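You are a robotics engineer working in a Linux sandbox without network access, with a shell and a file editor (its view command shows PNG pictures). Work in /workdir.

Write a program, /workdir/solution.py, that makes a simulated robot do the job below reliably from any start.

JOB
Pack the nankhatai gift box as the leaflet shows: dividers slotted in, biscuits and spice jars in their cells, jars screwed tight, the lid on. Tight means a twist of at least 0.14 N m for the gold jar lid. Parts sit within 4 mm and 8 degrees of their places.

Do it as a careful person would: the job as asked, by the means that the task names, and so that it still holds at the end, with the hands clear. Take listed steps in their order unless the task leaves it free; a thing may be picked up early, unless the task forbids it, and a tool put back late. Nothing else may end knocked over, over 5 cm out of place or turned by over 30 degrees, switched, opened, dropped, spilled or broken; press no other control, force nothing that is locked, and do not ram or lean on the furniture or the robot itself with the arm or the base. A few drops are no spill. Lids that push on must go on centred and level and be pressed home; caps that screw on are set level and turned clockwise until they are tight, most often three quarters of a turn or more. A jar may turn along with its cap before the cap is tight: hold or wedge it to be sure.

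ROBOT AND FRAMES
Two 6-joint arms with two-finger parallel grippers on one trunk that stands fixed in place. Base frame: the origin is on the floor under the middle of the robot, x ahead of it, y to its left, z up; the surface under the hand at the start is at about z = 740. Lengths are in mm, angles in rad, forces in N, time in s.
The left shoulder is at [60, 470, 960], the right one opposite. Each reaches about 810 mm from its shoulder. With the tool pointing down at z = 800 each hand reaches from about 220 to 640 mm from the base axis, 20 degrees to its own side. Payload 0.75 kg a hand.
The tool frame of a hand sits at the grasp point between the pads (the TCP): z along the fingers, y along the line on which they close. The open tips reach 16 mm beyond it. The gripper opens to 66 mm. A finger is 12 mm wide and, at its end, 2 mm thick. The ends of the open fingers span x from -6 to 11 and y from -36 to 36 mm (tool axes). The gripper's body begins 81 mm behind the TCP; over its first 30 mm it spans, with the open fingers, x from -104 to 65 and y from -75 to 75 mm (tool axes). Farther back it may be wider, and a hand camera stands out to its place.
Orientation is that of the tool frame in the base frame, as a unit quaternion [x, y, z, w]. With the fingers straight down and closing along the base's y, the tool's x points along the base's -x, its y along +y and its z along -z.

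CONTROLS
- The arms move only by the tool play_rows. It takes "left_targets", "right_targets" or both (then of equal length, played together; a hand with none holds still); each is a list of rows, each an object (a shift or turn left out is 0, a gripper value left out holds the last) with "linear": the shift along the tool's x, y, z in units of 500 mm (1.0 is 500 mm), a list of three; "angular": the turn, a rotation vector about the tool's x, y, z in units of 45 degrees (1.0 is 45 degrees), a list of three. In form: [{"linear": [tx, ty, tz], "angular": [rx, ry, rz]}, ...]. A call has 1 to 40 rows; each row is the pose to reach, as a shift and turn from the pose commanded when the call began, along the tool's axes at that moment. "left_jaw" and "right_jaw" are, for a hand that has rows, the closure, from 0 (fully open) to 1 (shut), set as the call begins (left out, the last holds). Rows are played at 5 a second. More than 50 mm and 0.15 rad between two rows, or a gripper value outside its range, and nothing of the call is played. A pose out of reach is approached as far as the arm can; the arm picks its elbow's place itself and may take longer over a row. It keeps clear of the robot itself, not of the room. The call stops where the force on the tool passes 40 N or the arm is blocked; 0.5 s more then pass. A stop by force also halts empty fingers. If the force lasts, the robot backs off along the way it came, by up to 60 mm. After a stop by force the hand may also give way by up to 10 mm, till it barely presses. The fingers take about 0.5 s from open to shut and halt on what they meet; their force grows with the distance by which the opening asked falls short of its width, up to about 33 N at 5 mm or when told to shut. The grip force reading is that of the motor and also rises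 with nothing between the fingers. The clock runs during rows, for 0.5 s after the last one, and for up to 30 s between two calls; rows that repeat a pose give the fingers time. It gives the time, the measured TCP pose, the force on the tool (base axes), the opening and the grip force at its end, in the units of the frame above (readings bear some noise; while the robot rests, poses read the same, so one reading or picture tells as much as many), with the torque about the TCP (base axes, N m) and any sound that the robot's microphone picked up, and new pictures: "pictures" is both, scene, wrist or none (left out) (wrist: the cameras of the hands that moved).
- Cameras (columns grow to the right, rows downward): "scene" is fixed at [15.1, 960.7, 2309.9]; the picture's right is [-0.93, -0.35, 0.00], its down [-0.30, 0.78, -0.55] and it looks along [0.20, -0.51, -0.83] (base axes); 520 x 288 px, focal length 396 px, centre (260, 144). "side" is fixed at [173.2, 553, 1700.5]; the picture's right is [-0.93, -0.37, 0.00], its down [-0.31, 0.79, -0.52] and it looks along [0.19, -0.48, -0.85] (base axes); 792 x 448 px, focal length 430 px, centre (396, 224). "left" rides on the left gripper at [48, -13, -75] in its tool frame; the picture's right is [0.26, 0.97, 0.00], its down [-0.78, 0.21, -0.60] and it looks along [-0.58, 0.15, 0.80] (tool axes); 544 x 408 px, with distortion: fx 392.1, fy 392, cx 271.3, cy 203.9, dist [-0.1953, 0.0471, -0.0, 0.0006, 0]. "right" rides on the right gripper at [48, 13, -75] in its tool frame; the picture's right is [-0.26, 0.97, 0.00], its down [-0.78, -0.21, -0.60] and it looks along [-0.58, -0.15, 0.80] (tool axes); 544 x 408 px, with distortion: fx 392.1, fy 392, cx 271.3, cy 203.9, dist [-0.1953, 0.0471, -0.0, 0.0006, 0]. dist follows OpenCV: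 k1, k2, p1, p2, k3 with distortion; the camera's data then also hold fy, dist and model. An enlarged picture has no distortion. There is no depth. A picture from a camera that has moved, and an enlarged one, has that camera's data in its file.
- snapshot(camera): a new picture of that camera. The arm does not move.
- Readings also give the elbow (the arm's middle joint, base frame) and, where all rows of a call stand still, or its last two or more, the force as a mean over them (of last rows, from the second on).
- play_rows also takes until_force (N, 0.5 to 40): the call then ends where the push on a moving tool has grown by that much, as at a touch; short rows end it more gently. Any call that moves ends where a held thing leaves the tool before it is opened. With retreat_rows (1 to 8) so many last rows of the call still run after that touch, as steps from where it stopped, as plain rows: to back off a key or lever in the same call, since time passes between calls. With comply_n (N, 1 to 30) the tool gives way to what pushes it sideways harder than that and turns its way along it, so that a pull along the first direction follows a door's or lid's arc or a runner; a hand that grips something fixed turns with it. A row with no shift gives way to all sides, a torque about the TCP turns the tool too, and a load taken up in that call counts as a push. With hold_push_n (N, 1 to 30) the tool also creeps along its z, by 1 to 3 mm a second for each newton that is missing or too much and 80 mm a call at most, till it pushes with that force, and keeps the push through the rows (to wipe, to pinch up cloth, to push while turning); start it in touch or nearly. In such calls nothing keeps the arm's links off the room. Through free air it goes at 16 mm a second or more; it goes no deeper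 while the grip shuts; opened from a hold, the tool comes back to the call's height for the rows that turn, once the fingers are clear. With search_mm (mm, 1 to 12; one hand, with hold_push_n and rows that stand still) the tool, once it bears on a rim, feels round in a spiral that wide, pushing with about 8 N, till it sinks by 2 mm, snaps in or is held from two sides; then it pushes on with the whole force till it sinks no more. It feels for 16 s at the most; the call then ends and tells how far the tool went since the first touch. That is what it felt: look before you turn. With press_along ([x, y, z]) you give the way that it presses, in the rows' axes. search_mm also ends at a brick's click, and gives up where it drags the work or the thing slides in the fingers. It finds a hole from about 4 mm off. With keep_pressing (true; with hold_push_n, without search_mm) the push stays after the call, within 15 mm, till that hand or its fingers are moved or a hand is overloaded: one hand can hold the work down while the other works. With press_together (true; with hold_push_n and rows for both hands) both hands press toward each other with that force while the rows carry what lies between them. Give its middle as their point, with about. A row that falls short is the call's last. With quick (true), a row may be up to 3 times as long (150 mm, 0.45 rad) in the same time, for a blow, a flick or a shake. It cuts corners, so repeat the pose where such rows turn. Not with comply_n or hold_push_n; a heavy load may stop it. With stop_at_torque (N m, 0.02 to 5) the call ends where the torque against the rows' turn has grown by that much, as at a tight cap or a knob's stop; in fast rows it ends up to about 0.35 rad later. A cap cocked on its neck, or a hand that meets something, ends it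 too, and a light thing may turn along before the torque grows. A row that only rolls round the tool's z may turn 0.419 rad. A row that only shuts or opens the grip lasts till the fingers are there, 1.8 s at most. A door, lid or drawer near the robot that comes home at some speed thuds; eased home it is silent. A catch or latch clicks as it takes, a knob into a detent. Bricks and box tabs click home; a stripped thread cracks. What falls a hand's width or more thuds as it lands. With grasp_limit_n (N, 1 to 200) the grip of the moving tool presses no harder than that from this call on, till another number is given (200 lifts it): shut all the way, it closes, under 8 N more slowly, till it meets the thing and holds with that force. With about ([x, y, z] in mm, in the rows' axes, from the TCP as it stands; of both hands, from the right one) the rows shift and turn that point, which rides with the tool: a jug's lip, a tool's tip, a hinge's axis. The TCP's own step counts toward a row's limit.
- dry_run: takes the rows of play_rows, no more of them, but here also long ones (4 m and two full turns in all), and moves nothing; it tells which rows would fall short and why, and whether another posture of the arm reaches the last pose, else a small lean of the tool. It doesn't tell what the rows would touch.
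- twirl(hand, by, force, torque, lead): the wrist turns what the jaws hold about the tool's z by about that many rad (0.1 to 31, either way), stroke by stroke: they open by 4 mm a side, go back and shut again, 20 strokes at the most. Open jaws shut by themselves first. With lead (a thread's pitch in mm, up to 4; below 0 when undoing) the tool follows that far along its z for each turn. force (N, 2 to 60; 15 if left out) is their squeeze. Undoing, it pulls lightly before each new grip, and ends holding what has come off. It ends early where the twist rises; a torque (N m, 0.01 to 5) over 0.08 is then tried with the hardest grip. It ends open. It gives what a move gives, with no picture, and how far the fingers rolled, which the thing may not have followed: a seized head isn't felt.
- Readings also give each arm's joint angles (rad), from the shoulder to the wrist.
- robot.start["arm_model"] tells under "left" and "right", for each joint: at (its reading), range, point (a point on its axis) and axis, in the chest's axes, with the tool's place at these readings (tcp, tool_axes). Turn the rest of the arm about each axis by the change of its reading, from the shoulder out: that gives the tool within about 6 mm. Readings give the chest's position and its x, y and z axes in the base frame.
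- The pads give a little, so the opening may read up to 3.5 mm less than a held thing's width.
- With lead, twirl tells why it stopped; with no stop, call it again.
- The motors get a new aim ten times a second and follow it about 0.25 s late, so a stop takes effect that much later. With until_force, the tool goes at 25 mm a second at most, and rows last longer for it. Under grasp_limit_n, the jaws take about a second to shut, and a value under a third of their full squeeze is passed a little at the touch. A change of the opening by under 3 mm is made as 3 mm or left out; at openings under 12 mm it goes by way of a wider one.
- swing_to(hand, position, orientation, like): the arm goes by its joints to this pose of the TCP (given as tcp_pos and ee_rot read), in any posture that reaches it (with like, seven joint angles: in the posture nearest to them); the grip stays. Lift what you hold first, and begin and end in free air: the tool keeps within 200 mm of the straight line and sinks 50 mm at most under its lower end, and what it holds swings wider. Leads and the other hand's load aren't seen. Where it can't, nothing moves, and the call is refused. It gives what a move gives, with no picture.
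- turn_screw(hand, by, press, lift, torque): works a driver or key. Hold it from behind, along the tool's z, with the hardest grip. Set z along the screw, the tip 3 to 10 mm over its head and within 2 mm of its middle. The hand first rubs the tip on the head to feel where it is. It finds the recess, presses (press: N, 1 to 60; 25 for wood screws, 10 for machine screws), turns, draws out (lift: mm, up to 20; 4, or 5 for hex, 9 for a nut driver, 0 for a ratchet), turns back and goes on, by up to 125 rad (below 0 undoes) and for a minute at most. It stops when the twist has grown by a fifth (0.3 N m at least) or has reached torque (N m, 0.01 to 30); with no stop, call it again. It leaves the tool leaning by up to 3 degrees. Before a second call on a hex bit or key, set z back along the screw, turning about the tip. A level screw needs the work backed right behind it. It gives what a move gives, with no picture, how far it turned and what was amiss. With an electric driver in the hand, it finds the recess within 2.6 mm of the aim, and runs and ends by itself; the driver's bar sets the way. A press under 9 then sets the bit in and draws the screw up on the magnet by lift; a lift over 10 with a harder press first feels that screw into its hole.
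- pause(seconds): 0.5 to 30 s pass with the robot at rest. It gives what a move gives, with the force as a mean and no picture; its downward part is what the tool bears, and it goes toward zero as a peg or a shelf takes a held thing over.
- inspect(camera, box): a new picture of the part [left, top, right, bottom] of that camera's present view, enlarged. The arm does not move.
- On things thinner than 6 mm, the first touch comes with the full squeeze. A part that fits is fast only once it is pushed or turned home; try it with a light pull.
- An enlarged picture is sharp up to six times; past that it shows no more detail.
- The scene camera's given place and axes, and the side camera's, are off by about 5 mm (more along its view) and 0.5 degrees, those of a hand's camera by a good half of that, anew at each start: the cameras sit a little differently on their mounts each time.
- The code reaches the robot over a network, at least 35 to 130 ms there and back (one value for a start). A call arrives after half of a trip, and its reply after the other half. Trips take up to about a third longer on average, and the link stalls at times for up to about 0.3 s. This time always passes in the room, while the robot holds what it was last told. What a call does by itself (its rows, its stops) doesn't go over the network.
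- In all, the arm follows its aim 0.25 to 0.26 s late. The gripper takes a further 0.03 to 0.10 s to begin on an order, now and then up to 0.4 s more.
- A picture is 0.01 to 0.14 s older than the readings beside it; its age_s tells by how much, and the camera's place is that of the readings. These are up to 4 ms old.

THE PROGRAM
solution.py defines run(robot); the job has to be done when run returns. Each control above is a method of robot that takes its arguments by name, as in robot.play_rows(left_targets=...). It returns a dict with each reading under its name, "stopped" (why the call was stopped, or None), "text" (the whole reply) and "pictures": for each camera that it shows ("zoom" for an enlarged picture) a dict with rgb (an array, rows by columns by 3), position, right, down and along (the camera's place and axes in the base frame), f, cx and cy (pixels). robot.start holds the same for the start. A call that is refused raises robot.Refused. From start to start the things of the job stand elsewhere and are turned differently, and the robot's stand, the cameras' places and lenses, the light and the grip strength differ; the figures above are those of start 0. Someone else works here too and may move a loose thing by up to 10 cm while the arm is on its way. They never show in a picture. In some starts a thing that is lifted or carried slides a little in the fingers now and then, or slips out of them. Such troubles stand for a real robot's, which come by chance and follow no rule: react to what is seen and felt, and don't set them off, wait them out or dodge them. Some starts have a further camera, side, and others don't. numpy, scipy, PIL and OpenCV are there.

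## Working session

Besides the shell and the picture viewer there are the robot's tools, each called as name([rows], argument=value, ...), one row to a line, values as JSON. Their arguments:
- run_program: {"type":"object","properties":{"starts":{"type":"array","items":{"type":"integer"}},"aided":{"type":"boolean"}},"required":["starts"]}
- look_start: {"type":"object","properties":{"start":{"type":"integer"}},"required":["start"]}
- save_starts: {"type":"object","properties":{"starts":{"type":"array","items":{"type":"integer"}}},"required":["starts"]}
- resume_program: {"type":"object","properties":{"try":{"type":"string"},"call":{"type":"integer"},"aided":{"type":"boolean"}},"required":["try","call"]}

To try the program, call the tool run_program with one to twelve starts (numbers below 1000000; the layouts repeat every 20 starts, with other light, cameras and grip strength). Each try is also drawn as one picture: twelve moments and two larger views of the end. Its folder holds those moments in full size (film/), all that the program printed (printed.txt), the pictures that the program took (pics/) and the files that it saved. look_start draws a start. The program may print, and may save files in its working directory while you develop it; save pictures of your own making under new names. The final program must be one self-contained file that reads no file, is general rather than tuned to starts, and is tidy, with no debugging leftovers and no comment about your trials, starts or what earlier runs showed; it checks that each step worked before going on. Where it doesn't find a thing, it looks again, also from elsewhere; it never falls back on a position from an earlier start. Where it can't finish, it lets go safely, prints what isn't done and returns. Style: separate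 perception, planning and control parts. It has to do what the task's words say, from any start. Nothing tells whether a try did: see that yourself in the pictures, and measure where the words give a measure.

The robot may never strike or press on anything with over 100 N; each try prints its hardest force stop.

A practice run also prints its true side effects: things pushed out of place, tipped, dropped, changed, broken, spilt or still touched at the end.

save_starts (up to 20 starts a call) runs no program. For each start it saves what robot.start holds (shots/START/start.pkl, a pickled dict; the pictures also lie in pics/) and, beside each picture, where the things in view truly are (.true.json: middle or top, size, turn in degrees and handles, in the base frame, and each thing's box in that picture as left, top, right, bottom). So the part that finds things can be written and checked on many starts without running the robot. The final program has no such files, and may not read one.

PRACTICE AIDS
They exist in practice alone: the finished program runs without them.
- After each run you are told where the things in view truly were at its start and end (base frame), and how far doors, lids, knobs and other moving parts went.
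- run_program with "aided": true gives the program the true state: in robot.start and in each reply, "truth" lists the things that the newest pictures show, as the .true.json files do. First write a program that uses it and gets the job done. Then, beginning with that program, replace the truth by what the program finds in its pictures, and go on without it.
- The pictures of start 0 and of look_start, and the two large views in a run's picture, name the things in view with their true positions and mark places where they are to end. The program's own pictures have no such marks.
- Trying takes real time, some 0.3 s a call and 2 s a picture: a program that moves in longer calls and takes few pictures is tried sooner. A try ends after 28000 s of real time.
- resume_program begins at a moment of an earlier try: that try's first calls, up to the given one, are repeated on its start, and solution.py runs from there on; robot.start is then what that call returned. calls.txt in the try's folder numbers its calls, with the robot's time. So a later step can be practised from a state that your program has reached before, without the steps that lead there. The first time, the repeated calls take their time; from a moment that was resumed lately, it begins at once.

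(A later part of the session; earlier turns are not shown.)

```bash
cd /workdir/src; cat f_scene.py g_plan.py
```

```text
# =============================================================================
# Perception: what is known of the table, and what the leaflet asks for
# =============================================================================

@dataclass(eq=False)
class Step:
    """One thing to do. The leaflet orders the stages; within one, any order will do."""
    stage: int
    name: str
    kind: Kind              # of the part to put in; None where a jar is to be screwed tight
    place: np.ndarray       # the part's pose in the box
    jar: "Step" = None      # for a jar's lid: the step that packs the jar


def leaflet():
    def packing(stage, kind, x, y, yaw=0.0):
        return Step(stage, f"{kind.name} in its place", kind, flat_pose(x, y, BOX_FLOOR, yaw))

    columns, row = (-62.5, 0.0, 62.5), 57.5
    dividers = [packing(1, LONG_DIVIDER, 0, side * GROOVE_AT[1]) for side in (1, -1)]
    dividers += [packing(2, SHORT_DIVIDER, side * GROOVE_AT[0], 0, np.pi / 2) for side in (1, -1)]
    jars = [packing(3, kind, x, 0) for kind, x in zip((SAFFRON, PISTACHIO, CLOVE), columns)]
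    caps = [Step(4, f"lid on the {jar.kind.name}", JAR_CAP, shifted(jar.place, CAP_SET_ON * EZ), jar) for jar in jars]
    twists = [Step(5, f"{cap.jar.kind.name} screwed tight", None, cap.place, cap.jar) for cap in caps]
    biscuits = [packing(6, kind, x, side * row) for side in (1, -1)
                for kind, x in zip((COCOA, ROSE, CARDAMOM)[::side], columns)]
    return dividers + jars + caps + twists + biscuits + [packing(7, BOX_LID, 0, 0)]


STEPS = leaflet()
UPRIGHT_READING = flat_pose(0, 0, 0, -np.pi / 2)    # of the box's two like poses, the one nearer to this counts
KINDS = [BOX_LID] + list(dict.fromkeys(step.kind for step in STEPS[:-1] if step.kind))


@dataclass(eq=False)
class Thing:
    kind: Kind
    pose: np.ndarray
    packed: Step = None     # the step that it has fulfilled
    shape: Shape = None     # a jar's shape tells how far its lid has come

    def __post_init__(self):
        self.shape = self.shape or self.kind.shape

    @property
    def middle(self):
        return apply(self.pose, self.shape.middle * EZ)

    def blocks(self):
        return self.shape.blocks(self.pose)

    def covers(self, point, margin=0.0):
        return self.blocks()[0].aside(point) < margin


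class Scene:
    """The box, the parts and what else stands on the table."""
    TABLE_BLOCK = Block(pose((600, 0, TABLE - 100)), np.array([600.0, 1200, 100]))
    UNKNOWN = Block(pose((600, 0, TABLE)), np.array([600.0, 1200, 85]))

    def __init__(self):
        self.box = None
        self.things = []
        self.traces = []    # where things were before they went missing
        self.edges, self.fixtures = None, [self.UNKNOWN]

    def obstacles(self, *without):
        blocks = [block for thing in self.things if thing not in without for block in thing.blocks()]
        return [self.TABLE_BLOCK] + self.fixtures + blocks + ([] if self.box is None else box_blocks(self.box))

    def loose(self, kind=None):
        return [thing for thing in self.things if not thing.packed and kind in (None, thing.kind)]

    def packed(self):
        return [thing for thing in self.things if thing.packed]

    def packed_for(self, step):
        return next((thing for thing in self.things if thing.packed is step), None)

    def is_done(self, step):
        thing = self.packed_for(step.jar or step)
        wanted = (CLOSED_JAR, TIGHT_JAR) if step.kind else (TIGHT_JAR,)
        return thing is not None and (not step.jar or thing.shape in wanted)

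    def to_do(self):
        return [step for step in STEPS if not self.is_done(step)]

    def missing(self, kind):
        """How many things of this kind are neither known nor used up."""
        known = [thing for thing in self.things
                 if thing.kind is kind or kind is JAR_CAP and thing.shape in (CLOSED_JAR, TIGHT_JAR)]
        return sum(step.kind is kind for step in STEPS) - len(known)

    def in_box(self, thing):
        return inverse(self.box) @ thing.pose

    def is_inside(self, thing):
        return np.all(abs(self.in_box(thing)[:2, 3]) < BOX_OUTER)

    def place_for(self, step):
        """Where the step's part belongs, in the box's frame; a cap follows its jar."""
        jar = step.jar and self.packed_for(step.jar)
        return flat_pose(*self.in_box(jar)[:2, 3], step.place[2, 3]) if jar else step.place

    def move_box(self, seen):
        """Takes the box, with all that is in it, to where it has been seen."""
        box = flat_pose(*seen[:2, 3], TABLE, yaw_of(seen))
        for thing in self.things:
            if thing.packed or self.is_inside(thing):
                thing.pose = box @ self.in_box(thing)
        self.box = box

    def screens(self, *without):
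        return [block for thing in self.things if thing not in without for block in thing.shape.screens(thing.pose)]

    def screens_near(self, thing, *without):
        near = [other for other in self.things if other not in (thing, *without) and other.shape is not LID
                and other.covers(thing.middle, 120)]
        walls_too = box_blocks(self.box)[1:] if thing.shape is not LID else []
        return [block for other in near for block in other.blocks()] + walls_too

    def outline(self, eye):
        """The outline of the box with the dividers that are in it."""
        out = box_outline(eye)
        for thing in self.packed():
            if thing.shape in DIVIDERS:
                out.include(thing.shape.outline, thing.packed.place, eye)
        return out

    def refit_box(self, picture, load=None, screens=()):
        """The box's pose as this picture shows it, if it is about where it was."""
        fit = fit_outline([picture], self.outline, self.box, [5, 5, 1, 0.004, 0.004, 0.05], (20, 12, 6, 3, 2),
                          self.screens(load) + list(screens))
        if not fit.good(0.55, 30):
            return None
        self.move_box(fit.pose)
        return fit.pose

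    def refit(self, thing, picture, spread, *without):
        """Brings a thing's pose up to date, if the picture shows it about where it was."""
        fit = fit_outline([picture], thing.shape.outline, thing.pose, spread, (14, 8, 4, 2),
                          self.screens_near(thing, *without))
        if fit.good(0.55, 15):
            thing.pose = fit.pose
        return fit.good(0.55, 15)

    def is_in_place(self, thing, step):
        places, at = self.place_for(step) @ thing.shape.alike, self.in_box(thing)
        off = apply(at, thing.shape.middle * EZ) - apply(places[0], thing.shape.middle * EZ)
        askew = min(norm(difference(at, place)[3:]) for place in places) if thing.shape.turns < 24 else tilt_of(at)
        return norm(off[:2]) < 3 and abs(off[2]) < 2.5 and askew < 5 * DEG

    def lose(self, thing, trace):
        self.things.remove(thing)
        self.traces.append(np.r_[trace[:2], TABLE])

    def is_vacant(self, point):
        tall = [block for block in self.fixtures if block.half[2] > MAT]
        return (beyond_table(self.edges, point) < 0 and all(block.aside(point) > 0 for block in tall)
                and not any(thing.covers(point, 8) for thing in self.things))

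    def take_stock(self, pictures):
        """Finds the parts that are neither packed nor known already."""
        for kind in KINDS:
            if not self.missing(kind):
                continue
            spots = [spot for spot in spots_of(kind, pictures)
                     if self.is_vacant(spot[:3, 3]) and clearest(pictures, spot[:3, 3], 1)]
            fits = [fit_resting(clearest(pictures, spot[:3, 3], 4), kind.shape, spot, self.screens())
                    for spot in spots[:self.missing(kind) + (1 if kind.shape.turns > 2 else 4)]]
            if kind.shape.turns == 2:
                fits.sort(key=lambda fit: -fit.merit)
            for fit in fits:
                thing = Thing(kind, fit.pose)
                if self.missing(kind) and fit.good(0.4, 20) and self.is_vacant(thing.middle):
                    self.things.append(thing)


def pinched(hold, planned):
    """The tool's pose on a thing once the pads have closed: square to it and midway."""
    axis = unit(planned[:3, 1] * [1, 1, 0])
    rotation, pad = aligning(hold[:3, 1], axis) @ hold[:3, :3], apply(hold, PAD)
    return pose(pad - axis * (axis @ pad) - rotation @ PAD, rotation)


def refit_hold(picture, tool, shape, hold):
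    """The tool's pose on what it holds, as the picture shows it. The thing may have slid between the pads."""
    held, spin = tool @ inverse(hold), 0.02 if shape is LID else 0.005
    fits = [fit_outline([picture], shape.outline, held, spread, reaches, axes=tool[:3, :3]) for spread, reaches in (
        ([0.6, 0.4, 0.4, 0.003, 0.003, spin], (8, 4, 2)), ([4, 0.7, 4, 0.01, 0.1, 2 * spin], (24, 16, 10, 6, 3, 2)))]
    fit = fits[1] if fits[1].merit > 1.4 * fits[0].merit else fits[0]
    return inverse(fit.pose) @ tool if fit.good(0.5, 12) else hold


# =============================================================================
# Planning: grips, and what a pose of the hand costs
# =============================================================================

@dataclass
class Grip:
    """How a part is held and put in its place."""
    tips: float         # height of the fingertips over the part's foot
    width: float        # of the part between the pads
    opening: float      # of the hand on its way to the part
    release: float      # the opening that lets it go
    force: float
    entry: float        # the height over its place at which it may first touch something
    press: float        # the push that seats it
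    hover: float = 36   # the height over its place at which it is lined up
    drop: float = 0.0   # the height over its place at which it is let go
    offsets: tuple = (0,)
    yaws: tuple = (0,)
    leans: tuple = (0,)


DIVIDER_GRIP = Grip(9, 2.5, 20, 14, 200, 21, 5, offsets=(0, -15, 15, -41, 41, -73, 73),
                    leans=np.arange(-24, 25, 4) * DEG)
JAR_GRIP = Grip(23, 46, 64, 53, 20, 21, 1.5)
GRIPS = {LONG: DIVIDER_GRIP, SHORT: DIVIDER_GRIP, JAR: JAR_GRIP, CLOSED_JAR: JAR_GRIP, TIGHT_JAR: JAR_GRIP,
         CAP: Grip(3, 42, 60, 52, 20, 6.5, 2.5, hover=24),
         BISCUIT: Grip(14, 49, 62, 53, 4, 21, 0, drop=2.5),
         LID: Grip(60, 24, 45, 45, 200, 21, 18, hover=60, yaws=np.arange(0, 180, 15) * DEG)}
WALL_GRIP = Grip(BOX_RIM - 12, 8, 20, 18, 25, 0, 0)
CAP_TWIST_GRIP = Grip(1.5, 42, 54, 54, 200, 0, 10)
ROLL_LIMIT = 2.85
WEDGE_TURN = 17.5 * DEG     # how far a jar turns before its corners wedge in its cell
TILTS = np.arange(-36, 37, 6) * DEG

HAND_BODY = np.vstack([block.faces(16) for block in (
    Block(pose((56, 0, -83)), np.array([9, 28, 10])), Block(pose((0, 0, -93)), np.array([28, 72, 12])),
    Block(pose((-67, 0, -119)), np.array([37, 35, 16])), Block(pose((0, 0, -170)), np.array([42, 42, 30])))])


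def hand_points(opening):
    levels = (16, 12, 8, 3, -3, -10, -18, -28, -38, -50, -70)
    return np.vstack([finger_points(opening, sign, levels, 4) for sign in (-1, 1)] + [HAND_BODY])


def hold_at(tips, yaw, tilt):
    """Tool poses with the fingers' ends over these points, tilted about the line on which they close."""
    rotation = rot_z(yaw) @ rot_y(-tilt) @ TOOL_DOWN
    rise = PAD_HALF * (np.cos(tilt) + abs(np.sin(tilt)))
    return pose(tips + np.multiply.outer(rise, EZ) - rotation @ PAD, rotation)


def strain(model, tools):
    """A hand does fine work best upright and with its elbow well bent; out of reach costs infinity."""
    q = model.joints(tools)
    low, high = model.kinematics.limits.T
    cost = (tilt_of(tools) / (22 * DEG)) ** 2 + (np.maximum(1.0 - q[..., 2], 0) / 0.27) ** 2 + 0.02 * q[..., 5] ** 2
    return np.where(np.all((q > low + 0.1) & (q < high - 0.1), -1) & (q[..., 2] > 0.36), cost, np.inf)


def clearances(tools, points, blocks):
    """The least distance of these points of the tool from each block that is near, for each pose."""
    placed = apply_each(tools, points)
    near = [block for block in blocks if block.distance(tools[:, :3, 3]).min() < norm(points).max() + 30]
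    return np.stack([block.distance(placed).min(-1) for block in near] + [np.full(len(tools), 99.0)], -1)


def effort(model, tools, opening, blocks, room=5.0):
    """The strain of each pose, and more where the hand has less than this room."""
    cost = strain(model, tools)
    worth = cost < cost.min() + 12
    if blocks and worth.any():
        lack = np.maximum(room - clearances(tools[worth], hand_points(opening), blocks), 0)
        cost[worth] += ((lack / (0.5 * room)) ** 2).sum(-1)
    return np.where(worth, cost, np.inf)


# =============================================================================
# Planning: where to look from, and the way there
# =============================================================================

ROW_TURN = 0.11
SIGHT = unit(np.array([0, -0.27, 1]))   # in the camera's axes: the part of the picture that the fingers leave free


def heading(model, point):
    away = point - model.kinematics.shoulder
    return np.arctan2(away[1], away[0])


def viewpoint(model, blocks, target, distance, out=0, aside=0, roll=0, facing=None):
    """The tool pose nearest to these wishes (in degrees) from which the camera has the target in view."""
    outward = rot_z(heading(model, target))
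    wish = ((outward if facing is None else rot_z(facing))
            @ rot_y(-out * DEG) @ rot_x(aside * DEG) @ rot_z(roll * DEG) @ TOOL_DOWN)
    more_out, farther = grid(range(0, 60, 4), (1, 1.1, 1.2, 1.35, 1.5, 1.8, 2.2)).T
    rotation = outward @ rot_y(-more_out * DEG) @ outward.T @ wish
    seen = apply(model.mount, np.outer(distance * farther, SIGHT))
    tools = pose(target - np.einsum("nij,nj->ni", rotation, seen), rotation)
    cost = (more_out / 15 + 4 * (farther - 1) + 1e-3 * strain(model, tools) + 2 * (model.joints(tools)[:, 2] < 0.5)
            + np.maximum(25 - clearances(tools, hand_points(66), blocks).min(-1), 0))
    return tools[cost.argmin()] if cost.min() < 20 else None


def line(model, a, b, step):
    """Joint angles along the straight way between two true poses."""
    change = difference(b, a)
    count = int(np.ceil(max(norm(change[:3]) / step, norm(change[3:]) / ROW_TURN, 1e-3)))
    return [model.joints(nudged(a, change * k / count)) for k in range(1, count + 1)]


def sweep(kinematics, a, b, step=35.0, angle=ROW_TURN):
    """Joint angles along the straight way between two sets of joint angles."""
    change = np.diff(kinematics.forward(np.linspace(a, b, 21)), axis=0)
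    shift, turned = norm(change[:, :3, 3]).max(), norm(change[:, :3, :3].reshape(-1, 9)).max() / np.sqrt(2)
    return list(np.linspace(a, b, 1 + int(np.ceil(20 * max(shift / step, turned / angle, 1e-3))))[1:])


def route(model, start, target, points, blocks):
    """Joint angles of a way up, across and down on which these points of the tool keep clear."""
    far = norm(target[:2, 3] - start[:2, 3]) > 120
    ways = []
    for floor in np.arange(72 if far else 0, 260, 18) + TABLE:
        up, over = (shifted(tool, max(0, floor - apply(tool, points)[:, 2].min()) * EZ) for tool in (start, target))
        across = sweep(model.kinematics, model.joints(up), model.joints(over))
        room = clearances(model.tool(np.array([model.joints(up)] + across)), points, blocks).min()
        ways.append((min(room, 12) - 0.01 * floor, up, over, across))
        if room > 12:
            break
    _, up, over, across = max(ways, key=lambda way: way[0])
    rise = line(model, start, up, 25) + [model.joints(up)] if up[2, 3] > start[2, 3] + 1 else []
    fall = [model.joints(over)] + line(model, over, target, 15) if over[2, 3] > target[2, 3] + 1 else []
    return rise + across + fall


# =============================================================================
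# Planning: how to take a part and how to put it in
# =============================================================================

@dataclass
class Option:
    """The ways in which one hand can take a part: as it will hold it, as it takes it, and what that costs."""
    model: HandModel
    holds: np.ndarray
    grasps: np.ndarray
    costs: np.ndarray


def opening_for(scene, thing):
    return GRIPS[thing.shape].release if scene.is_inside(thing) else GRIPS[thing.shape].opening


def take_option(model, scene, thing, roughly=False):
    """A divider at the edge of reach may be taken by a hand that leans; it straightens as it comes free."""
    grip, blocks = GRIPS[thing.shape], [] if roughly else scene.obstacles(thing)
    offset, yaw, tilt = grid(grip.offsets, grip.yaws, TILTS).T
    holds = hold_at(np.outer(offset, EX) + grip.tips * EZ, yaw, tilt)
    leans, pivot = np.array(grip.leans, float), pose((grip.tips + PAD_HALF) * EZ)
    changes = (pivot @ pose(rotation=rot_x(leans)) @ inverse(pivot))[:, None] @ thing.shape.alike
    grasps = changes.reshape(-1, 4, 4) @ holds[:, None]
    costs = (effort(model, thing.pose @ grasps, opening_for(scene, thing), blocks) + (offset[:, None] / 70) ** 2
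             + np.repeat(abs(leans) / (5 * DEG), thing.shape.turns))
    keep = np.isfinite(costs.min(1))
    return Option(model, holds[keep], grasps[np.arange(len(holds)), costs.argmin(1)][keep], costs.min(1)[keep])


def choose_thing(models, scene, step):
    """The loose part for this step: one that lies amiss in the box, else the easiest to take."""
    def cost(thing):
        options = [take_option(model, scene, thing) for model in models]
        amiss = norm((scene.in_box(thing) - step.place)[:2, 3]) / 100 - 100 if scene.is_inside(thing) else 0
        return min(option.costs.min(initial=np.inf) for option in options) + amiss
    return min(scene.loose(step.kind), key=cost, default=None)


def placing_effort(model, scene, thing, step, holds):
    grip = GRIPS[thing.shape]
    tools = scene.box @ shifted(scene.place_for(step), grip.drop * EZ) @ thing.shape.alike @ holds[:, None]
    return effort(model, tools, grip.release, scene.obstacles(thing), room=3.5)


def plan_grasp(model, scene, thing, step):
    """The cost of the best way for this hand to pack the thing, and the tool's pose on the thing."""
    option = take_option(model, scene, thing)
    if not len(option.costs):
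        return np.inf, None
    costs = option.costs + placing_effort(model, scene, thing, step, option.holds).min(1)
    return costs.min(), option.grasps[costs.argmin()]


def plan_place(model, scene, thing, step, hold):
    """The cost of the best way to put in the thing as it is held, and its pose in the box then."""
    costs = placing_effort(model, scene, thing, step, hold[None])[0]
    return costs.min(), scene.place_for(step) @ thing.shape.alike[costs.argmin()]


def wound_up(model, point):
    """The upright tool pose at this point from which the wrist can roll farthest clockwise."""
    return model.tool(np.r_[model.joints(pose(point, TOOL_DOWN))[:5], ROLL_LIMIT])


def twist_costs(model, boxes, step):
    return 2 * strain(model, pose((boxes @ step.place)[..., :3, 3] + PAD[2] * EZ, TOOL_DOWN))


# =============================================================================
# Planning: where to slide the box so that the hands reach into it
# =============================================================================

class BoxMap:
    """The places (x, y, yaw) to which the box can be slid, and the shortest way to each that keeps clear."""
    AXES = np.arange(270, 700, 10), np.arange(-250, 251, 5), np.arange(-180, 180, 10) * DEG
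    STRIDE = np.array([10, 5, 17])

    def __init__(self, scene):
        self.start = np.r_[scene.box[:2, 3], yaw_of(scene.box)]
        cells = grid(*self.AXES)
        overhang = beyond_table(scene.edges, cells) + 100
        room = self.room(scene, cells)
        first = (norm(cells[:, :2] - self.start[:2]) + 100 * abs(wrapped(cells[:, 2] - self.start[2]))).argmin()
        usable = (room > min(5, room[first] - 2)) & (overhang < max(30, overhang[first] + 1))
        self.cells, room, overhang = cells[usable], room[usable], overhang[usable]
        number = np.where(usable, np.cumsum(usable) - 1, -1)
        nodes = np.pad(number.reshape([len(axis) for axis in self.AXES]), [(1, 1), (1, 1), (0, 0)], constant_values=-1)
        links = []
        for move in grid(*[(-1, 0, 1)] * 3):
            other = np.roll(nodes, move.astype(int), (0, 1, 2))
            a, b = (side[(nodes >= 0) & (other >= 0)] for side in (nodes, other))
            links.append([norm(move * self.STRIDE) * (1 + np.maximum(14 - room[b], 0) / 4), a, b])
        length, a, b = np.concatenate(links, 1)
        graph = sparse.csr_matrix((length, (a.astype(int), b.astype(int))), (len(room), len(room)))
        length, self.previous = sparse.csgraph.dijkstra(graph, indices=number[first], return_predecessors=True)
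        self.goals = np.flatnonzero(np.isfinite(length) & (room > 9) & (self.cells[:, 0] < 560)
                                    & ((room < 16) | (self.cells[:, 1] % 20 == 0)))
        self.places = flat_pose(*self.cells[self.goals, :2].T, TABLE, self.cells[self.goals, 2])
        self.drawback = ((np.maximum(overhang, 0) / 50) ** 2 + length / 800)[self.goals]

    @staticmethod
    def room(scene, cells):
        """The distance of the box's foot from everything else, at each of these places."""
        corner, step = np.array([100.0, -420.0]), 2.0
        spots = np.stack(np.broadcast_arrays(*np.ogrid[100:860:step, -420:420:step], TABLE), -1)
        blocks = scene.fixtures + [thing.blocks()[0] for thing in scene.loose() if not scene.is_inside(thing)]
        free = np.min([block.aside(spots) for block in blocks] + [np.full(spots.shape[:2], 99.0)], 0)
        foot = box_blocks(np.eye(4))[0].faces(15)
        foot = foot[(foot[:, 2] < 1) & np.any(abs(foot[:, :2]) > BOX_FOOT - 1, 1)]
        room, rotations = np.inf, rot_z(cells[:, 2])[:, :2]
        for point in foot:
            x, y = np.rint((cells[:, :2] + rotations @ point - corner) / step).astype(int).T
            room = np.minimum(room, free[x, y])
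        return room

    def path(self, goal):
        """Poses of the box on its way to one of the places."""
        nodes = [self.goals[goal]]
        while self.previous[nodes[-1]] >= 0:
            nodes.append(self.previous[nodes[-1]])
        way = np.vstack([self.start, self.cells[nodes[-2::-1] or nodes]])
        way[:, 2] = np.unwrap(way[:, 2])
        for _ in range(2):
            way[1:-1] = (way[:-2] + 2 * way[1:-1] + way[2:]) / 4
        return flat_pose(way[:, 0], way[:, 1], TABLE, way[:, 2])


def step_costs(models, scene, step, boxes, options=None):
    """What a step would cost with the box at each of these places."""
    if step.kind is None:
        return np.min([twist_costs(model, boxes, step) for model in models], 0)
    if options is None:
        options = [take_option(model, scene, thing, True) for model in models for thing in scene.loose(step.kind)]
    least = min((option.costs.min(initial=np.inf) for option in options), default=np.inf)
    places = step.place @ step.kind.shape.alike[::1 + step.kind.shape.turns // 12]
    best, tried = np.full(len(boxes), np.inf), set()
    for option in sorted(options, key=lambda option: option.costs.min(initial=np.inf)):
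        for hold, cost in zip(option.holds, option.costs):
            key = (option.model, hold.tobytes())
            if cost < least + 2.5 and key not in tried:
                tried.add(key)
                best = np.minimum(best, cost - least + strain(option.model, boxes[:, None] @ (places @ hold)).min(1))
    return best


def easiest_step(models, scene):
    """Of the steps that the leaflet allows now, the one that suits the box's place best."""
    steps = [step for step in scene.to_do() if step.stage == scene.to_do()[0].stage]
    return min(steps, key=lambda step: step_costs(models, scene, step, scene.box[None])[0])


def wall_holds():
    holds = []
    for axis, normal, along in walls():
        offset, yaw, tilt = grid(range(-72, 73, 12), np.array([0.5, -0.5] if axis == 0 else [0, 1]) * np.pi,
                                 np.array([-20, 0, 20]) * DEG).T
        middle = normal * (BOX_OUTER[axis] + BOX_INNER[axis]) / 2 + WALL_GRIP.tips * EZ
        holds.append(hold_at(middle + np.outer(offset, along), yaw, tilt))
    return np.concatenate(holds)


@dataclass
class Slide:
    model: HandModel
    hold: np.ndarray    # the tool's pose on the box's wall
    path: np.ndarray    # the box's poses


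def plan_slide(models, free_models, scene, step, options=None):
    """A slide of the box that eases this step and the next ones by enough to be worth it, or None."""
    if step_costs(models, scene, step, scene.box[None], options)[0] < 0.8:
        return None
    box_map = BoxMap(scene)
    boxes = np.concatenate([box_map.places, scene.box[None]])
    costs = np.minimum(step_costs(models, scene, step, boxes, options), 30 + norm(boxes[:, :2, 3]) / 50)
    for count, later in enumerate([other for other in scene.to_do() if other is not step][:6], 1):
        costs += 0.8 ** count * np.minimum(step_costs(models, scene, later, boxes), 2.5)
    gain = costs[-1] - costs[:-1] - box_map.drawback - 0.8
    yaws = box_map.cells[box_map.goals, 2]
    goals = [goal for yaw in np.unique(yaws) for goal in np.argsort(-gain * (yaws == yaw))[:4]
             if gain[goal] > 0 and yaws[goal] == yaw]
    holds, slides = wall_holds(), []
    for model in free_models if goals else ():
        first = effort(model, scene.box @ holds, WALL_GRIP.opening, scene.obstacles(), room=4.0)
        best = np.argsort(first)[:60]
        for goal in goals:
            path = box_map.path(goal)
            tools = path @ holds[best, None]
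            jumps = abs(np.diff(model.joints(tools)[..., 5], axis=1)).max(1) > 1
            worth = gain[goal] - 0.25 * (first[best] + strain(model, tools).max(1)) - 99 * jumps
            slides += [(worth[k], Slide(model, holds[best[k]], path)) for k in np.argsort(-worth)[:3] if worth[k] > 0]
    outside = scene.fixtures + [block for thing in scene.loose() if not scene.is_inside(thing)
                                for block in thing.blocks()]
    for _, slide in sorted(slides, key=lambda slide: -slide[0]):
        if clearances(slide.path @ slide.hold, hand_points(WALL_GRIP.opening), outside).min() > 4:
            return slide
    return None
```

```bash
cd /workdir/src; cat h_arm.py
```

```text
# =============================================================================
# Control: one arm
# =============================================================================

class Trouble(Exception):
    """Something is not as it should be, so the step has to be begun anew."""


@dataclass
class Load:
    thing: Thing
    hold: np.ndarray    # the tool's pose on the thing


class Arm:
    """Moves one hand to true poses, making up for the sag and the friction of its joints."""
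    OPEN = 66.0
    STICKINESS = 0.8
    STIFFNESS = np.array([180, 180, 180, 20, 20, 7])
    REVERSAL = np.array([0.7, 0.7, 1.5, 2, 2, 2]) / 1000
    ROLL = np.eye(6)[5]

    def __init__(self, robot, side):
        self.robot, self.side, self.other = robot, side, None
        self.kinematics = Kinematics(robot.start, side)
        self.read(robot.start)
        self.model = HandModel(self.kinematics, self.reading, robot.start["pictures"][side])
        self.rest = pose((300, 450 * np.sign(self.kinematics.shoulder[1]), 1000), TOOL_DOWN)
        self.cast = np.zeros(3, np.float32)
        self.load = None
        self.drag = np.zeros(6)
        self.command = self.joints + self.lag(self.joints, self.drag)

    def read(self, reply):
        self.reading = pose(reply[self.side + "_tcp_pos"],
                            Rotation.from_quat(reply[self.side + "_ee_rot"]).as_matrix())
        self.joints = self.kinematics.inverse(self.reading)
        self.gap = reply[self.side + "_finger_gap"]
        self.torque = np.array(reply[self.side + "_torque"])

    def call(self, targets, opening=None, **options):
        options[self.side + "_targets"] = [{"linear": (step[:3, 3] / 500).tolist(),
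                                            "angular": (rotvec(step) / (np.pi / 4)).tolist()} for step in targets]
        if opening is not None:
            options[self.side + "_jaw"] = float(np.clip(1 - opening / self.OPEN, 0, 1))
        try:
            reply = self.robot.play_rows(**options)
        except self.robot.Refused as refusal:
            raise Trouble(f"the {self.side} arm refused to move: {refusal}") from refusal
        self.read(reply)
        self.other.read(reply)
        if reply["stopped"]:
            self.command = self.joints.copy()
            raise Trouble(f"the {self.side} arm stopped: {reply['stopped']}")

    @property
    def tool(self):
        return self.model.tool(self.joints)

    def lag(self, q, drag):
        """Command less reading for each joint; drag is +1 or -1 by the way that it last moved."""
        upper, fore = np.sin(q[1] + self.kinematics.crank), np.sin(q[1] + q[2])
        hand = 0.2 * (fore * np.cos(q[4]) + np.cos(q[1] + q[2]) * np.sin(q[4]) * np.cos(q[3]))
        sag = np.array([0, -14 * upper - 12 * fore - 29 * hand, -7 * fore + 4 * hand, 0, -13 * hand, 0])
        friction = np.array([2.2, 8 + 9 * abs(upper) + 5 * hand, 5.4, 2.8, 3.2, 2.2])
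        return (sag + drag * friction * self.STICKINESS) / 1000

    def play(self, commands, opening=None, hold=1):
        """Sends joint commands as rows."""
        rows = [self.command]
        for command in commands:
            rows += sweep(self.kinematics, rows[-1], command, 46.0, 0.14)
        rows = np.array(rows[1:] + rows[-1:] * hold)
        for part in np.array_split(rows, np.ceil(len(rows) / 40)):
            self.call(inverse(self.kinematics.forward(self.command)) @ self.kinematics.forward(part), opening)
            self.command = part[-1]

    def follow(self, path, touch=False, **options):
        """Plays a path of joint angles. With touch, a lag at its end counts as contact, not as drift."""
        before, commands = self.joints, []
        for previous, q in zip([self.joints] + path, path):
            self.drag = np.clip(self.drag + (q - previous) / self.REVERSAL, -1, 1)
            commands.append(q + self.lag(q, self.drag))
        self.play(commands, **options)
        if not touch:
            self.settle(before)

    def settle(self, before):
        """Takes the arm's place in free air as the new base of the friction model."""
        sag = self.lag(self.joints, 0)
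        held = np.clip((self.command - self.joints - sag) / (self.lag(self.joints, 1) - sag), -1, 1)
        self.drag = np.where(abs(self.joints - before) > 0.003, self.drag, held)
        self.command = self.joints + self.lag(self.joints, self.drag)

    def move(self, target, step=8.0, **options):
        self.follow(line(self.model, self.tool, target, step), **options)

    def reach(self, target):
        """Moves to the target, and once more if the hand has come to rest beside it."""
        for _ in range(3):
            self.move(target, step=5)
            if norm((self.tool - target)[:2, 3]) < 1.0:
                break

    def rise(self, height):
        self.move(shifted(self.tool, height * EZ), step=6.0)

    def press(self, force):
        """Bears down on what the hand touches."""
        places = self.kinematics.forward(self.joints + 1e-3 * np.eye(7, 6))[:, 2, 3]
        self.play([self.command - force * (places[:6] - places[6]) / self.STIFFNESS], hold=2)

    def relax(self):
        """Stops pushing, so that the hand won't spring away when it lets go."""
        self.drag = np.zeros(6)
        self.play([self.joints + self.lag(self.joints, 0)])

    def shut(self, grip):
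        self.call([np.eye(4)], 0, grasp_limit_n=grip.force)
        if not self.holds(grip):
            raise Trouble(f"the {self.side} hand has shut to {self.gap} mm instead of {grip.width} mm")

    def holds(self, grip):
        return max(grip.width - 4.5, 0.3 * grip.width) < self.gap < grip.width + 2

    def open(self, opening):
        self.call([np.eye(4)], opening)
        self.load = None

    def picture(self):
        shot = self.robot.snapshot(camera=self.side)["pictures"][self.side]
        picture = Picture(shot, self.tool @ self.model.mount, self.cast)
        for sign in (-1, 1):
            picture.hide(apply(self.tool, finger_points(self.gap, sign)))
        return picture

    def twist(self):
        """The clockwise torque that the wrist puts on what it holds, beyond its own friction."""
        return (self.STIFFNESS[5] * (self.joints[5] - self.command[5] - 0.008) + self.torque[2] - 0.03) / 2
```

```bash
cd /workdir/src; cat i_job.py
```

```text
# =============================================================================
# Control: looking about
# =============================================================================

class Scout:
    """Moves the hands, one at a time, and keeps the scene up to date with their cameras."""
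    ROUGHLY = [20, 20, 15, 0.1, 0.1, 0.1]
    CALIBRATION_VIEWS = [(420, 10, 0, 0), (320, 10, 0, 0), (230, 25, 0, 0), (400, 40, 0, 0), (250, 15, 25, 40),
                         (250, 20, 0, 90), (250, 15, -25, -40), (250, 20, 0, -90), (350, 30, -20, -30),
                         (350, 30, 20, 30)]
    SURVEY_AIMS = [(330, 60), (470, 60), (610, 60), (610, 270), (470, 270), (330, 270),
                   (330, 480), (470, 480), (610, 480)]

    def __init__(self, robot):
        self.scene = Scene()
        self.arms = left, right = Arm(robot, "left"), Arm(robot, "right")
        left.other, right.other = right, left
        self.models = [arm.model for arm in self.arms]

    def travel(self, arm, target, opening=None):
        points, thing = hand_points(opening or arm.gap), arm.load and arm.load.thing
        if thing:
            points = np.vstack([points] + [block.faces(10) for block in thing.shape.blocks(inverse(arm.load.hold))])
        arm.follow(route(arm.model, arm.tool, target, points, self.scene.obstacles(thing)), opening=opening)

    def park(self, arm):
        if norm(difference(arm.tool, arm.rest)[:3]) > 80:
            self.travel(arm, arm.rest)

    def go(self, arm, target, opening=None):
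        self.park(arm.other)
        self.travel(arm, target, opening)

    def look(self, arm, target, *wishes, **more):
        tool = viewpoint(arm.model, self.scene.obstacles(), np.array(target, float), *wishes, **more)
        if tool is None:
            raise Trouble(f"the {arm.side} hand has no place to look from")
        self.go(arm, tool, None if arm.load else Arm.OPEN)
        return arm.picture()

    def nearest_arm(self, point):
        return min(self.arms, key=lambda arm: norm(point - arm.kinematics.shoulder) + 1000 * bool(arm.load))

    def calibrate(self):
        """Each hand looks at the box from many sides; all begins anew if the box moves meanwhile."""
        for aim in ((500, 0), (420, 120), (420, -80), (500, 0), (350, 0)):
            rough = search_box(self.look(self.arms[0], aim + (TABLE,), 450, 10), self.ROUGHLY, UPRIGHT_READING)
            if rough and self.calibrate_on(Calibration(self.models, rough.pose)):
                return
        raise Trouble("the box is not to be found")

    def calibrate_on(self, calibration):
        for arm in self.arms:
            floors, misses = [], 0
            for view in self.CALIBRATION_VIEWS:
                floor = self.sight_box(arm, calibration, view)
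                floors += [] if floor is None else [floor]
                misses += floor is None
                if misses == 3:
                    return False
            arm.cast += np.median(np.vstack(floors), 0) - WHITE
        self.scene.box = calibration.box
        return any(self.sight_box(self.arms[0], calibration, view) is not None for view in self.CALIBRATION_VIEWS[1:3])

    def sight_box(self, arm, calibration, view):
        """Adds a view to the calibration and gives the tones of the box's floor in it; None if it is of no use."""
        picture = self.look(arm, calibration.box[:3, 3], *view)
        fit = fit_outline([picture], box_outline, calibration.box, self.ROUGHLY, (30, 20, 12, 6, 3, 2))
        if not fit.good(0.6, 80):
            fit = search_box(picture, self.ROUGHLY, calibration.box)
        if fit and fit.good(0.6, 80) and calibration.add(arm.model, arm.joints, picture, fit):
            return floor_tones(picture, fit.pose)
        return None

    def survey(self, out=-10):
        """Pictures of the whole table."""
        return [self.look(arm, (x, y * np.sign(arm.rest[1, 3]), TABLE + 10), 390, out, facing=0)
                for arm in self.arms for x, y in self.SURVEY_AIMS]

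    def explore(self):
        self.calibrate()
        pictures = self.survey()
        self.find_box(self.arms[1])
        self.scene.edges, self.scene.fixtures = find_surroundings(pictures, self.scene.box)
        self.scene.take_stock(pictures)
        if not self.knows_all():
            self.scene.take_stock(self.survey(out=12))

    def knows_all(self):
        return not any(self.scene.missing(kind) for kind in KINDS)

    def follow_traces(self):
        """Looks for what has gone missing around the places where it last was."""
        while self.scene.traces:
            trace = self.scene.traces.pop()
            for out, aside in ((-10, 0), (10, 20), (10, -20)):
                if not self.knows_all():
                    self.scene.take_stock([self.look(self.nearest_arm(trace), trace, 340, out, aside)])

    def find_box(self, arm):
        """A picture of the box, which is searched for if it isn't where it was."""
        for aside in (0, 20, -20):
            picture = self.look(arm, self.scene.box[:3, 3] + BOX_RIM * EZ, 320, -12, aside)
            if self.refit_box(arm, picture) is not None:
                return picture
            wide = self.look(arm, self.scene.box[:3, 3], 450, 0, aside)
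            fit = search_box(wide, [20, 20, 2, 0.01, 0.01, 0.1], self.scene.box)
            if fit:
                self.scene.move_box(fit.pose)
        raise Trouble("the box is not to be found")

    def refit_box(self, arm, picture):
        load = arm.load
        held = load.thing.shape.screens(arm.tool @ inverse(load.hold)) if load else []
        return self.scene.refit_box(picture, load and load.thing, held)

    def look_closely(self, arm, thing, aside=0):
        if thing.shape in DIVIDERS:
            facing = heading(arm.model, thing.middle)
            facing += wrapped(yaw_of(thing.pose) + np.pi / 2 - facing, np.pi)
            return self.look(arm, thing.middle, 260, 8, aside, facing=facing)
        return self.look(arm, thing.middle, 330 if thing.shape is LID else 190, -12, aside)

    def locate(self, arm, thing):
        """Finds a loose thing again from close by."""
        for aside in (0, 22):
            picture = self.look_closely(arm, thing, aside)
            spot = flat_pose(*thing.middle, yaw_of(thing.pose))
            fit = fit_resting([picture], thing.shape, spot, self.scene.screens_near(thing))
            if fit.good(0.55, 15):
                thing.pose = fit.pose
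                return
        self.scene.lose(thing, thing.middle)
        raise Trouble(f"the {thing.kind.name} is no longer where it was")

    def check_box(self, arm, new=None):
        """Looks into the box. What isn't in its place on a closer look counts as loose again."""
        scene, spread = self.scene, [3, 3, 2, 0.06, 0.06, 0.1]
        picture = self.find_box(arm)
        for thing in scene.packed():
            if thing.shape in DIVIDERS and thing is not new:
                continue
            for aside in (None, 0, 22):
                closer = picture if aside is None else self.look_closely(arm, thing, aside)
                if aside is not None:
                    self.refit_box(arm, closer)
                seen = scene.refit(thing, closer, spread)
                if scene.is_in_place(thing, thing.packed) and (seen or thing is not new):
                    break
            else:
                print(f"The {thing.kind.name} isn't in its place.")
                thing.packed = None


# =============================================================================
# Control: the job
# =============================================================================

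class Packer(Scout):
    """Works through the leaflet's steps; after any trouble it looks again and takes up the work anew."""
    PATIENCE = 14
    TIGHT = 0.19    # N m, with a margin over what is asked for

    def work(self):
        self.explore()
        setbacks = 0
        while self.scene.to_do() and setbacks < self.PATIENCE:
            count = len(self.scene.to_do())
            try:
                self.do(easiest_step(self.models, self.scene))
            except Trouble as trouble:
                print(f"Trouble: {trouble}.")
                self.recover()
            setbacks += len(self.scene.to_do()) >= count

    def do(self, step):
        scene = self.scene
        if step.kind is None:
            self.bring_box(step)
            return self.tighten(step)
        for out in (-10, 12):
            if not scene.loose(step.kind):
                scene.take_stock(self.survey(out))
        thing = choose_thing(self.models, scene, step)
        if thing is None:
            raise Trouble(f"no {step.kind.name} is to be found")
        self.bring_box(step, [take_option(model, scene, thing) for model in self.models])
        arm = min(self.arms, key=lambda arm: plan_grasp(arm.model, scene, thing, step)[0])
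        self.locate(arm, thing)
        self.take(arm, thing, step)
        self.put(arm, step)
        return self.check_lid(arm, thing) if thing.shape is LID else self.check_part(arm, thing, step)

    def bring_box(self, step, options=None):
        """Slides the box to where the step can be done well."""
        for _ in range(3):
            free = [arm.model for arm in self.arms if not arm.load]
            slide = plan_slide(self.models, free, self.scene, step, options)
            if slide is None:
                return
            self.slide_box(self.arms[self.models.index(slide.model)], slide)

    def slide_box(self, arm, slide):
        scene = self.scene
        self.find_box(arm)
        if norm(difference(scene.box, slide.path[0])[:3]) > 6:
            return
        self.go(arm, shifted(scene.box @ slide.hold, 28 * EZ), WALL_GRIP.opening)
        arm.move(scene.box @ slide.hold)
        arm.shut(WALL_GRIP)
        hold = inverse(scene.box) @ arm.tool
        tools = [arm.tool] + list(slide.path[1:] @ hold)
        try:
            arm.follow([q for a, b in zip(tools, tools[1:]) for q in line(arm.model, a, b, 8)], touch=True)
        finally:
            scene.move_box(arm.tool @ inverse(hold))
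        arm.relax()
        arm.open(WALL_GRIP.release)
        arm.rise(45)
        self.check_box(arm)

    def take(self, arm, thing, step):
        scene, grip = self.scene, GRIPS[thing.shape]
        above = (thing.shape.top - grip.tips + 14) * EZ
        for _ in range(3):
            cost, grasp = plan_grasp(arm.model, scene, thing, step)
            if not np.isfinite(cost):
                raise Trouble(f"the {thing.kind.name} is out of reach")
            before = thing.pose
            self.go(arm, thing.pose @ shifted(grasp, above), opening_for(scene, thing))
            if not scene.refit(thing, arm.picture(), [2.5, 2.5, 1.5, 0.015, 0.015, 0.04]):
                self.locate(arm, thing)
            elif is_slight(difference(thing.pose, before), 4, 5 * DEG):
                break
        else:
            raise Trouble(f"the {thing.kind.name} isn't seen clearly")
        arm.move(thing.pose @ shifted(grasp, (thing.shape.top - grip.tips + 3) * EZ))
        arm.move(thing.pose @ grasp, step=6)
        arm.shut(grip)
        arm.load = Load(thing, pinched(inverse(thing.pose) @ arm.tool, grasp))
        arm.rise(24)

    def put(self, arm, step):
        thing, grip = arm.load.thing, GRIPS[arm.load.thing.shape]
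        for _ in range(5):
            if self.lower(arm, self.line_up(arm, step)):
                break
            print(f"The {thing.kind.name} has caught on something.")
            arm.relax()
            arm.rise(24)
        else:
            raise Trouble(f"the {thing.kind.name} won't go in")
        self.let_go(arm)
        thing.packed = step

    def line_up(self, arm, step):
        """Brings the held thing over its place, sees both in one picture and gives that place."""
        scene, load = self.scene, arm.load
        grip = GRIPS[load.thing.shape]
        for _ in range(6):
            cost, place = plan_place(arm.model, scene, load.thing, step, load.hold)
            if not np.isfinite(cost):
                raise Trouble(f"the place of the {load.thing.kind.name} is out of reach")
            target = shifted(scene.box @ place, grip.hover * EZ) @ load.hold
            self.go(arm, target)
            if not arm.holds(grip):
                raise Trouble(f"the {load.thing.kind.name} has slipped out")
            picture = arm.picture()
            load.hold = refit_hold(picture, arm.tool, load.thing.shape, load.hold)
            box = self.refit_box(arm, picture)
            if box is None:
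                self.find_box(arm)
                self.bring_box(step, [Option(arm.model, load.hold[None], load.hold[None], np.zeros(1))])
            elif is_slight(difference(shifted(box @ place, grip.hover * EZ) @ load.hold, target), 4, 3 * DEG):
                return box @ place
        raise Trouble(f"the {load.thing.kind.name} can't be lined up")

    @staticmethod
    def lower(arm, place):
        """Lowers the held thing and seats it; False if it comes down on something before."""
        grip, hold = GRIPS[arm.load.thing.shape], arm.load.hold

        def height():
            return (arm.tool @ inverse(hold) - place)[2, 3]

        arm.reach(shifted(place, (grip.entry + 4) * EZ) @ hold)
        if grip.entry > 10 + grip.drop:
            arm.move(shifted(place, (grip.entry - 10) * EZ) @ hold, step=4, touch=True)
            if height() > grip.entry - 3:
                return False
        arm.move(shifted(place, grip.drop * EZ) @ hold, step=4, touch=True)
        for _ in range(2 if grip.press else 0):
            arm.press(grip.press)
            if height() < 1.5:
                break
        return height() < grip.drop + 3

    @staticmethod
    def let_go(arm):
        thing, grip = arm.load.thing, GRIPS[arm.load.thing.shape]
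        arm.relax()
        thing.pose = arm.tool @ inverse(arm.load.hold)
        arm.open(grip.release)
        arm.rise(thing.shape.top - grip.tips + 12)

    def check_part(self, arm, thing, step):
        self.check_box(arm, thing)
        if step.jar and thing.packed:
            self.scene.things.remove(thing)
            self.scene.packed_for(step.jar).shape = CLOSED_JAR

    def check_lid(self, arm, lid):
        self.locate(arm, lid)
        if not self.scene.is_in_place(lid, lid.packed):
            lid.packed = None

    def tighten(self, step):
        """Screws a cap down, stroke by stroke; the jar's corners wedge in its cell and hold it."""
        scene, grip = self.scene, CAP_TWIST_GRIP
        jar = scene.packed_for(step.jar)
        arm = min(self.arms, key=lambda arm: twist_costs(arm.model, scene.box, step))
        cap = Thing(JAR_CAP, jar.pose @ pose(CAP_SET_ON * EZ))
        above = (grip.tips + FINGER[0, 0]) * EZ
        self.go(arm, wound_up(arm.model, cap.pose[:3, 3] + above + 25 * EZ), grip.opening)
        if not scene.refit(cap, arm.picture(), [2.5, 2.5, 1.5, 0.01, 0.01, 0.01], jar):
            raise Trouble(f"the lid of the {jar.kind.name} isn't where it was")
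        point = cap.pose[:3, 3] + above
        for _ in range(4):
            arm.move(wound_up(arm.model, point), step=6)
            arm.shut(grip)
            arm.press(grip.press)
            tight = self.stroke(arm)
            arm.relax()
            if tight:
                jar.shape = TIGHT_JAR
                arm.follow([arm.joints + WEDGE_TURN * Arm.ROLL], touch=True)
                arm.relax()
            arm.open(grip.release)
            if tight:
                break
            point = arm.tool[:3, 3]
            arm.follow([np.r_[arm.joints[:5], ROLL_LIMIT]])
        arm.rise(25)
        self.check_box(arm, jar)

    def stroke(self, arm):
        """Rolls the wrist clockwise; True once the cap is tight."""
        twists = [0.0]
        while arm.joints[5] > -ROLL_LIMIT + 0.2:
            arm.play([arm.command - (0.25 if twists[-1] < 0.045 else 0.06) * Arm.ROLL], hold=2)
            twists.append(arm.twist())
            if min(twists[-2:]) > self.TIGHT:
                return True
        return False

    def free_hands(self):
        """Puts back what is held, lets go and rises."""
        for arm in self.arms:
            load = arm.load
            arm.relax()
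            if load and arm.holds(GRIPS[load.thing.shape]):
                self.go(arm, shifted(load.thing.pose, 30 * EZ) @ load.hold)
                arm.move(load.thing.pose @ load.hold, step=5, touch=True)
                self.let_go(arm)
                continue
            if load:
                self.scene.lose(load.thing, arm.tool[:3, 3])
            arm.open(min(arm.gap + 10, Arm.OPEN))
            if arm.tool[2, 3] < TABLE + 110:
                arm.rise(50)

    def recover(self):
        try:
            self.free_hands()
            self.check_box(self.nearest_arm(self.scene.box[:3, 3]))
            self.follow_traces()
        except Trouble as trouble:
            print(f"More trouble: {trouble}.")


def run(robot):
    packer = Packer(robot)
    try:
        packer.work()
    except Trouble as trouble:
        print(f"Giving up: {trouble}.")
    try:
        if any(arm.load for arm in packer.arms):
            packer.free_hands()
        for arm in packer.arms:
            packer.park(arm)
    except Trouble as trouble:
        print(f"The hands aren't clear: {trouble}.")
    left = [step.name for step in packer.scene.to_do()]
    print("Not done: " + "; ".join(left) if left else "The box is packed and closed.")
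```

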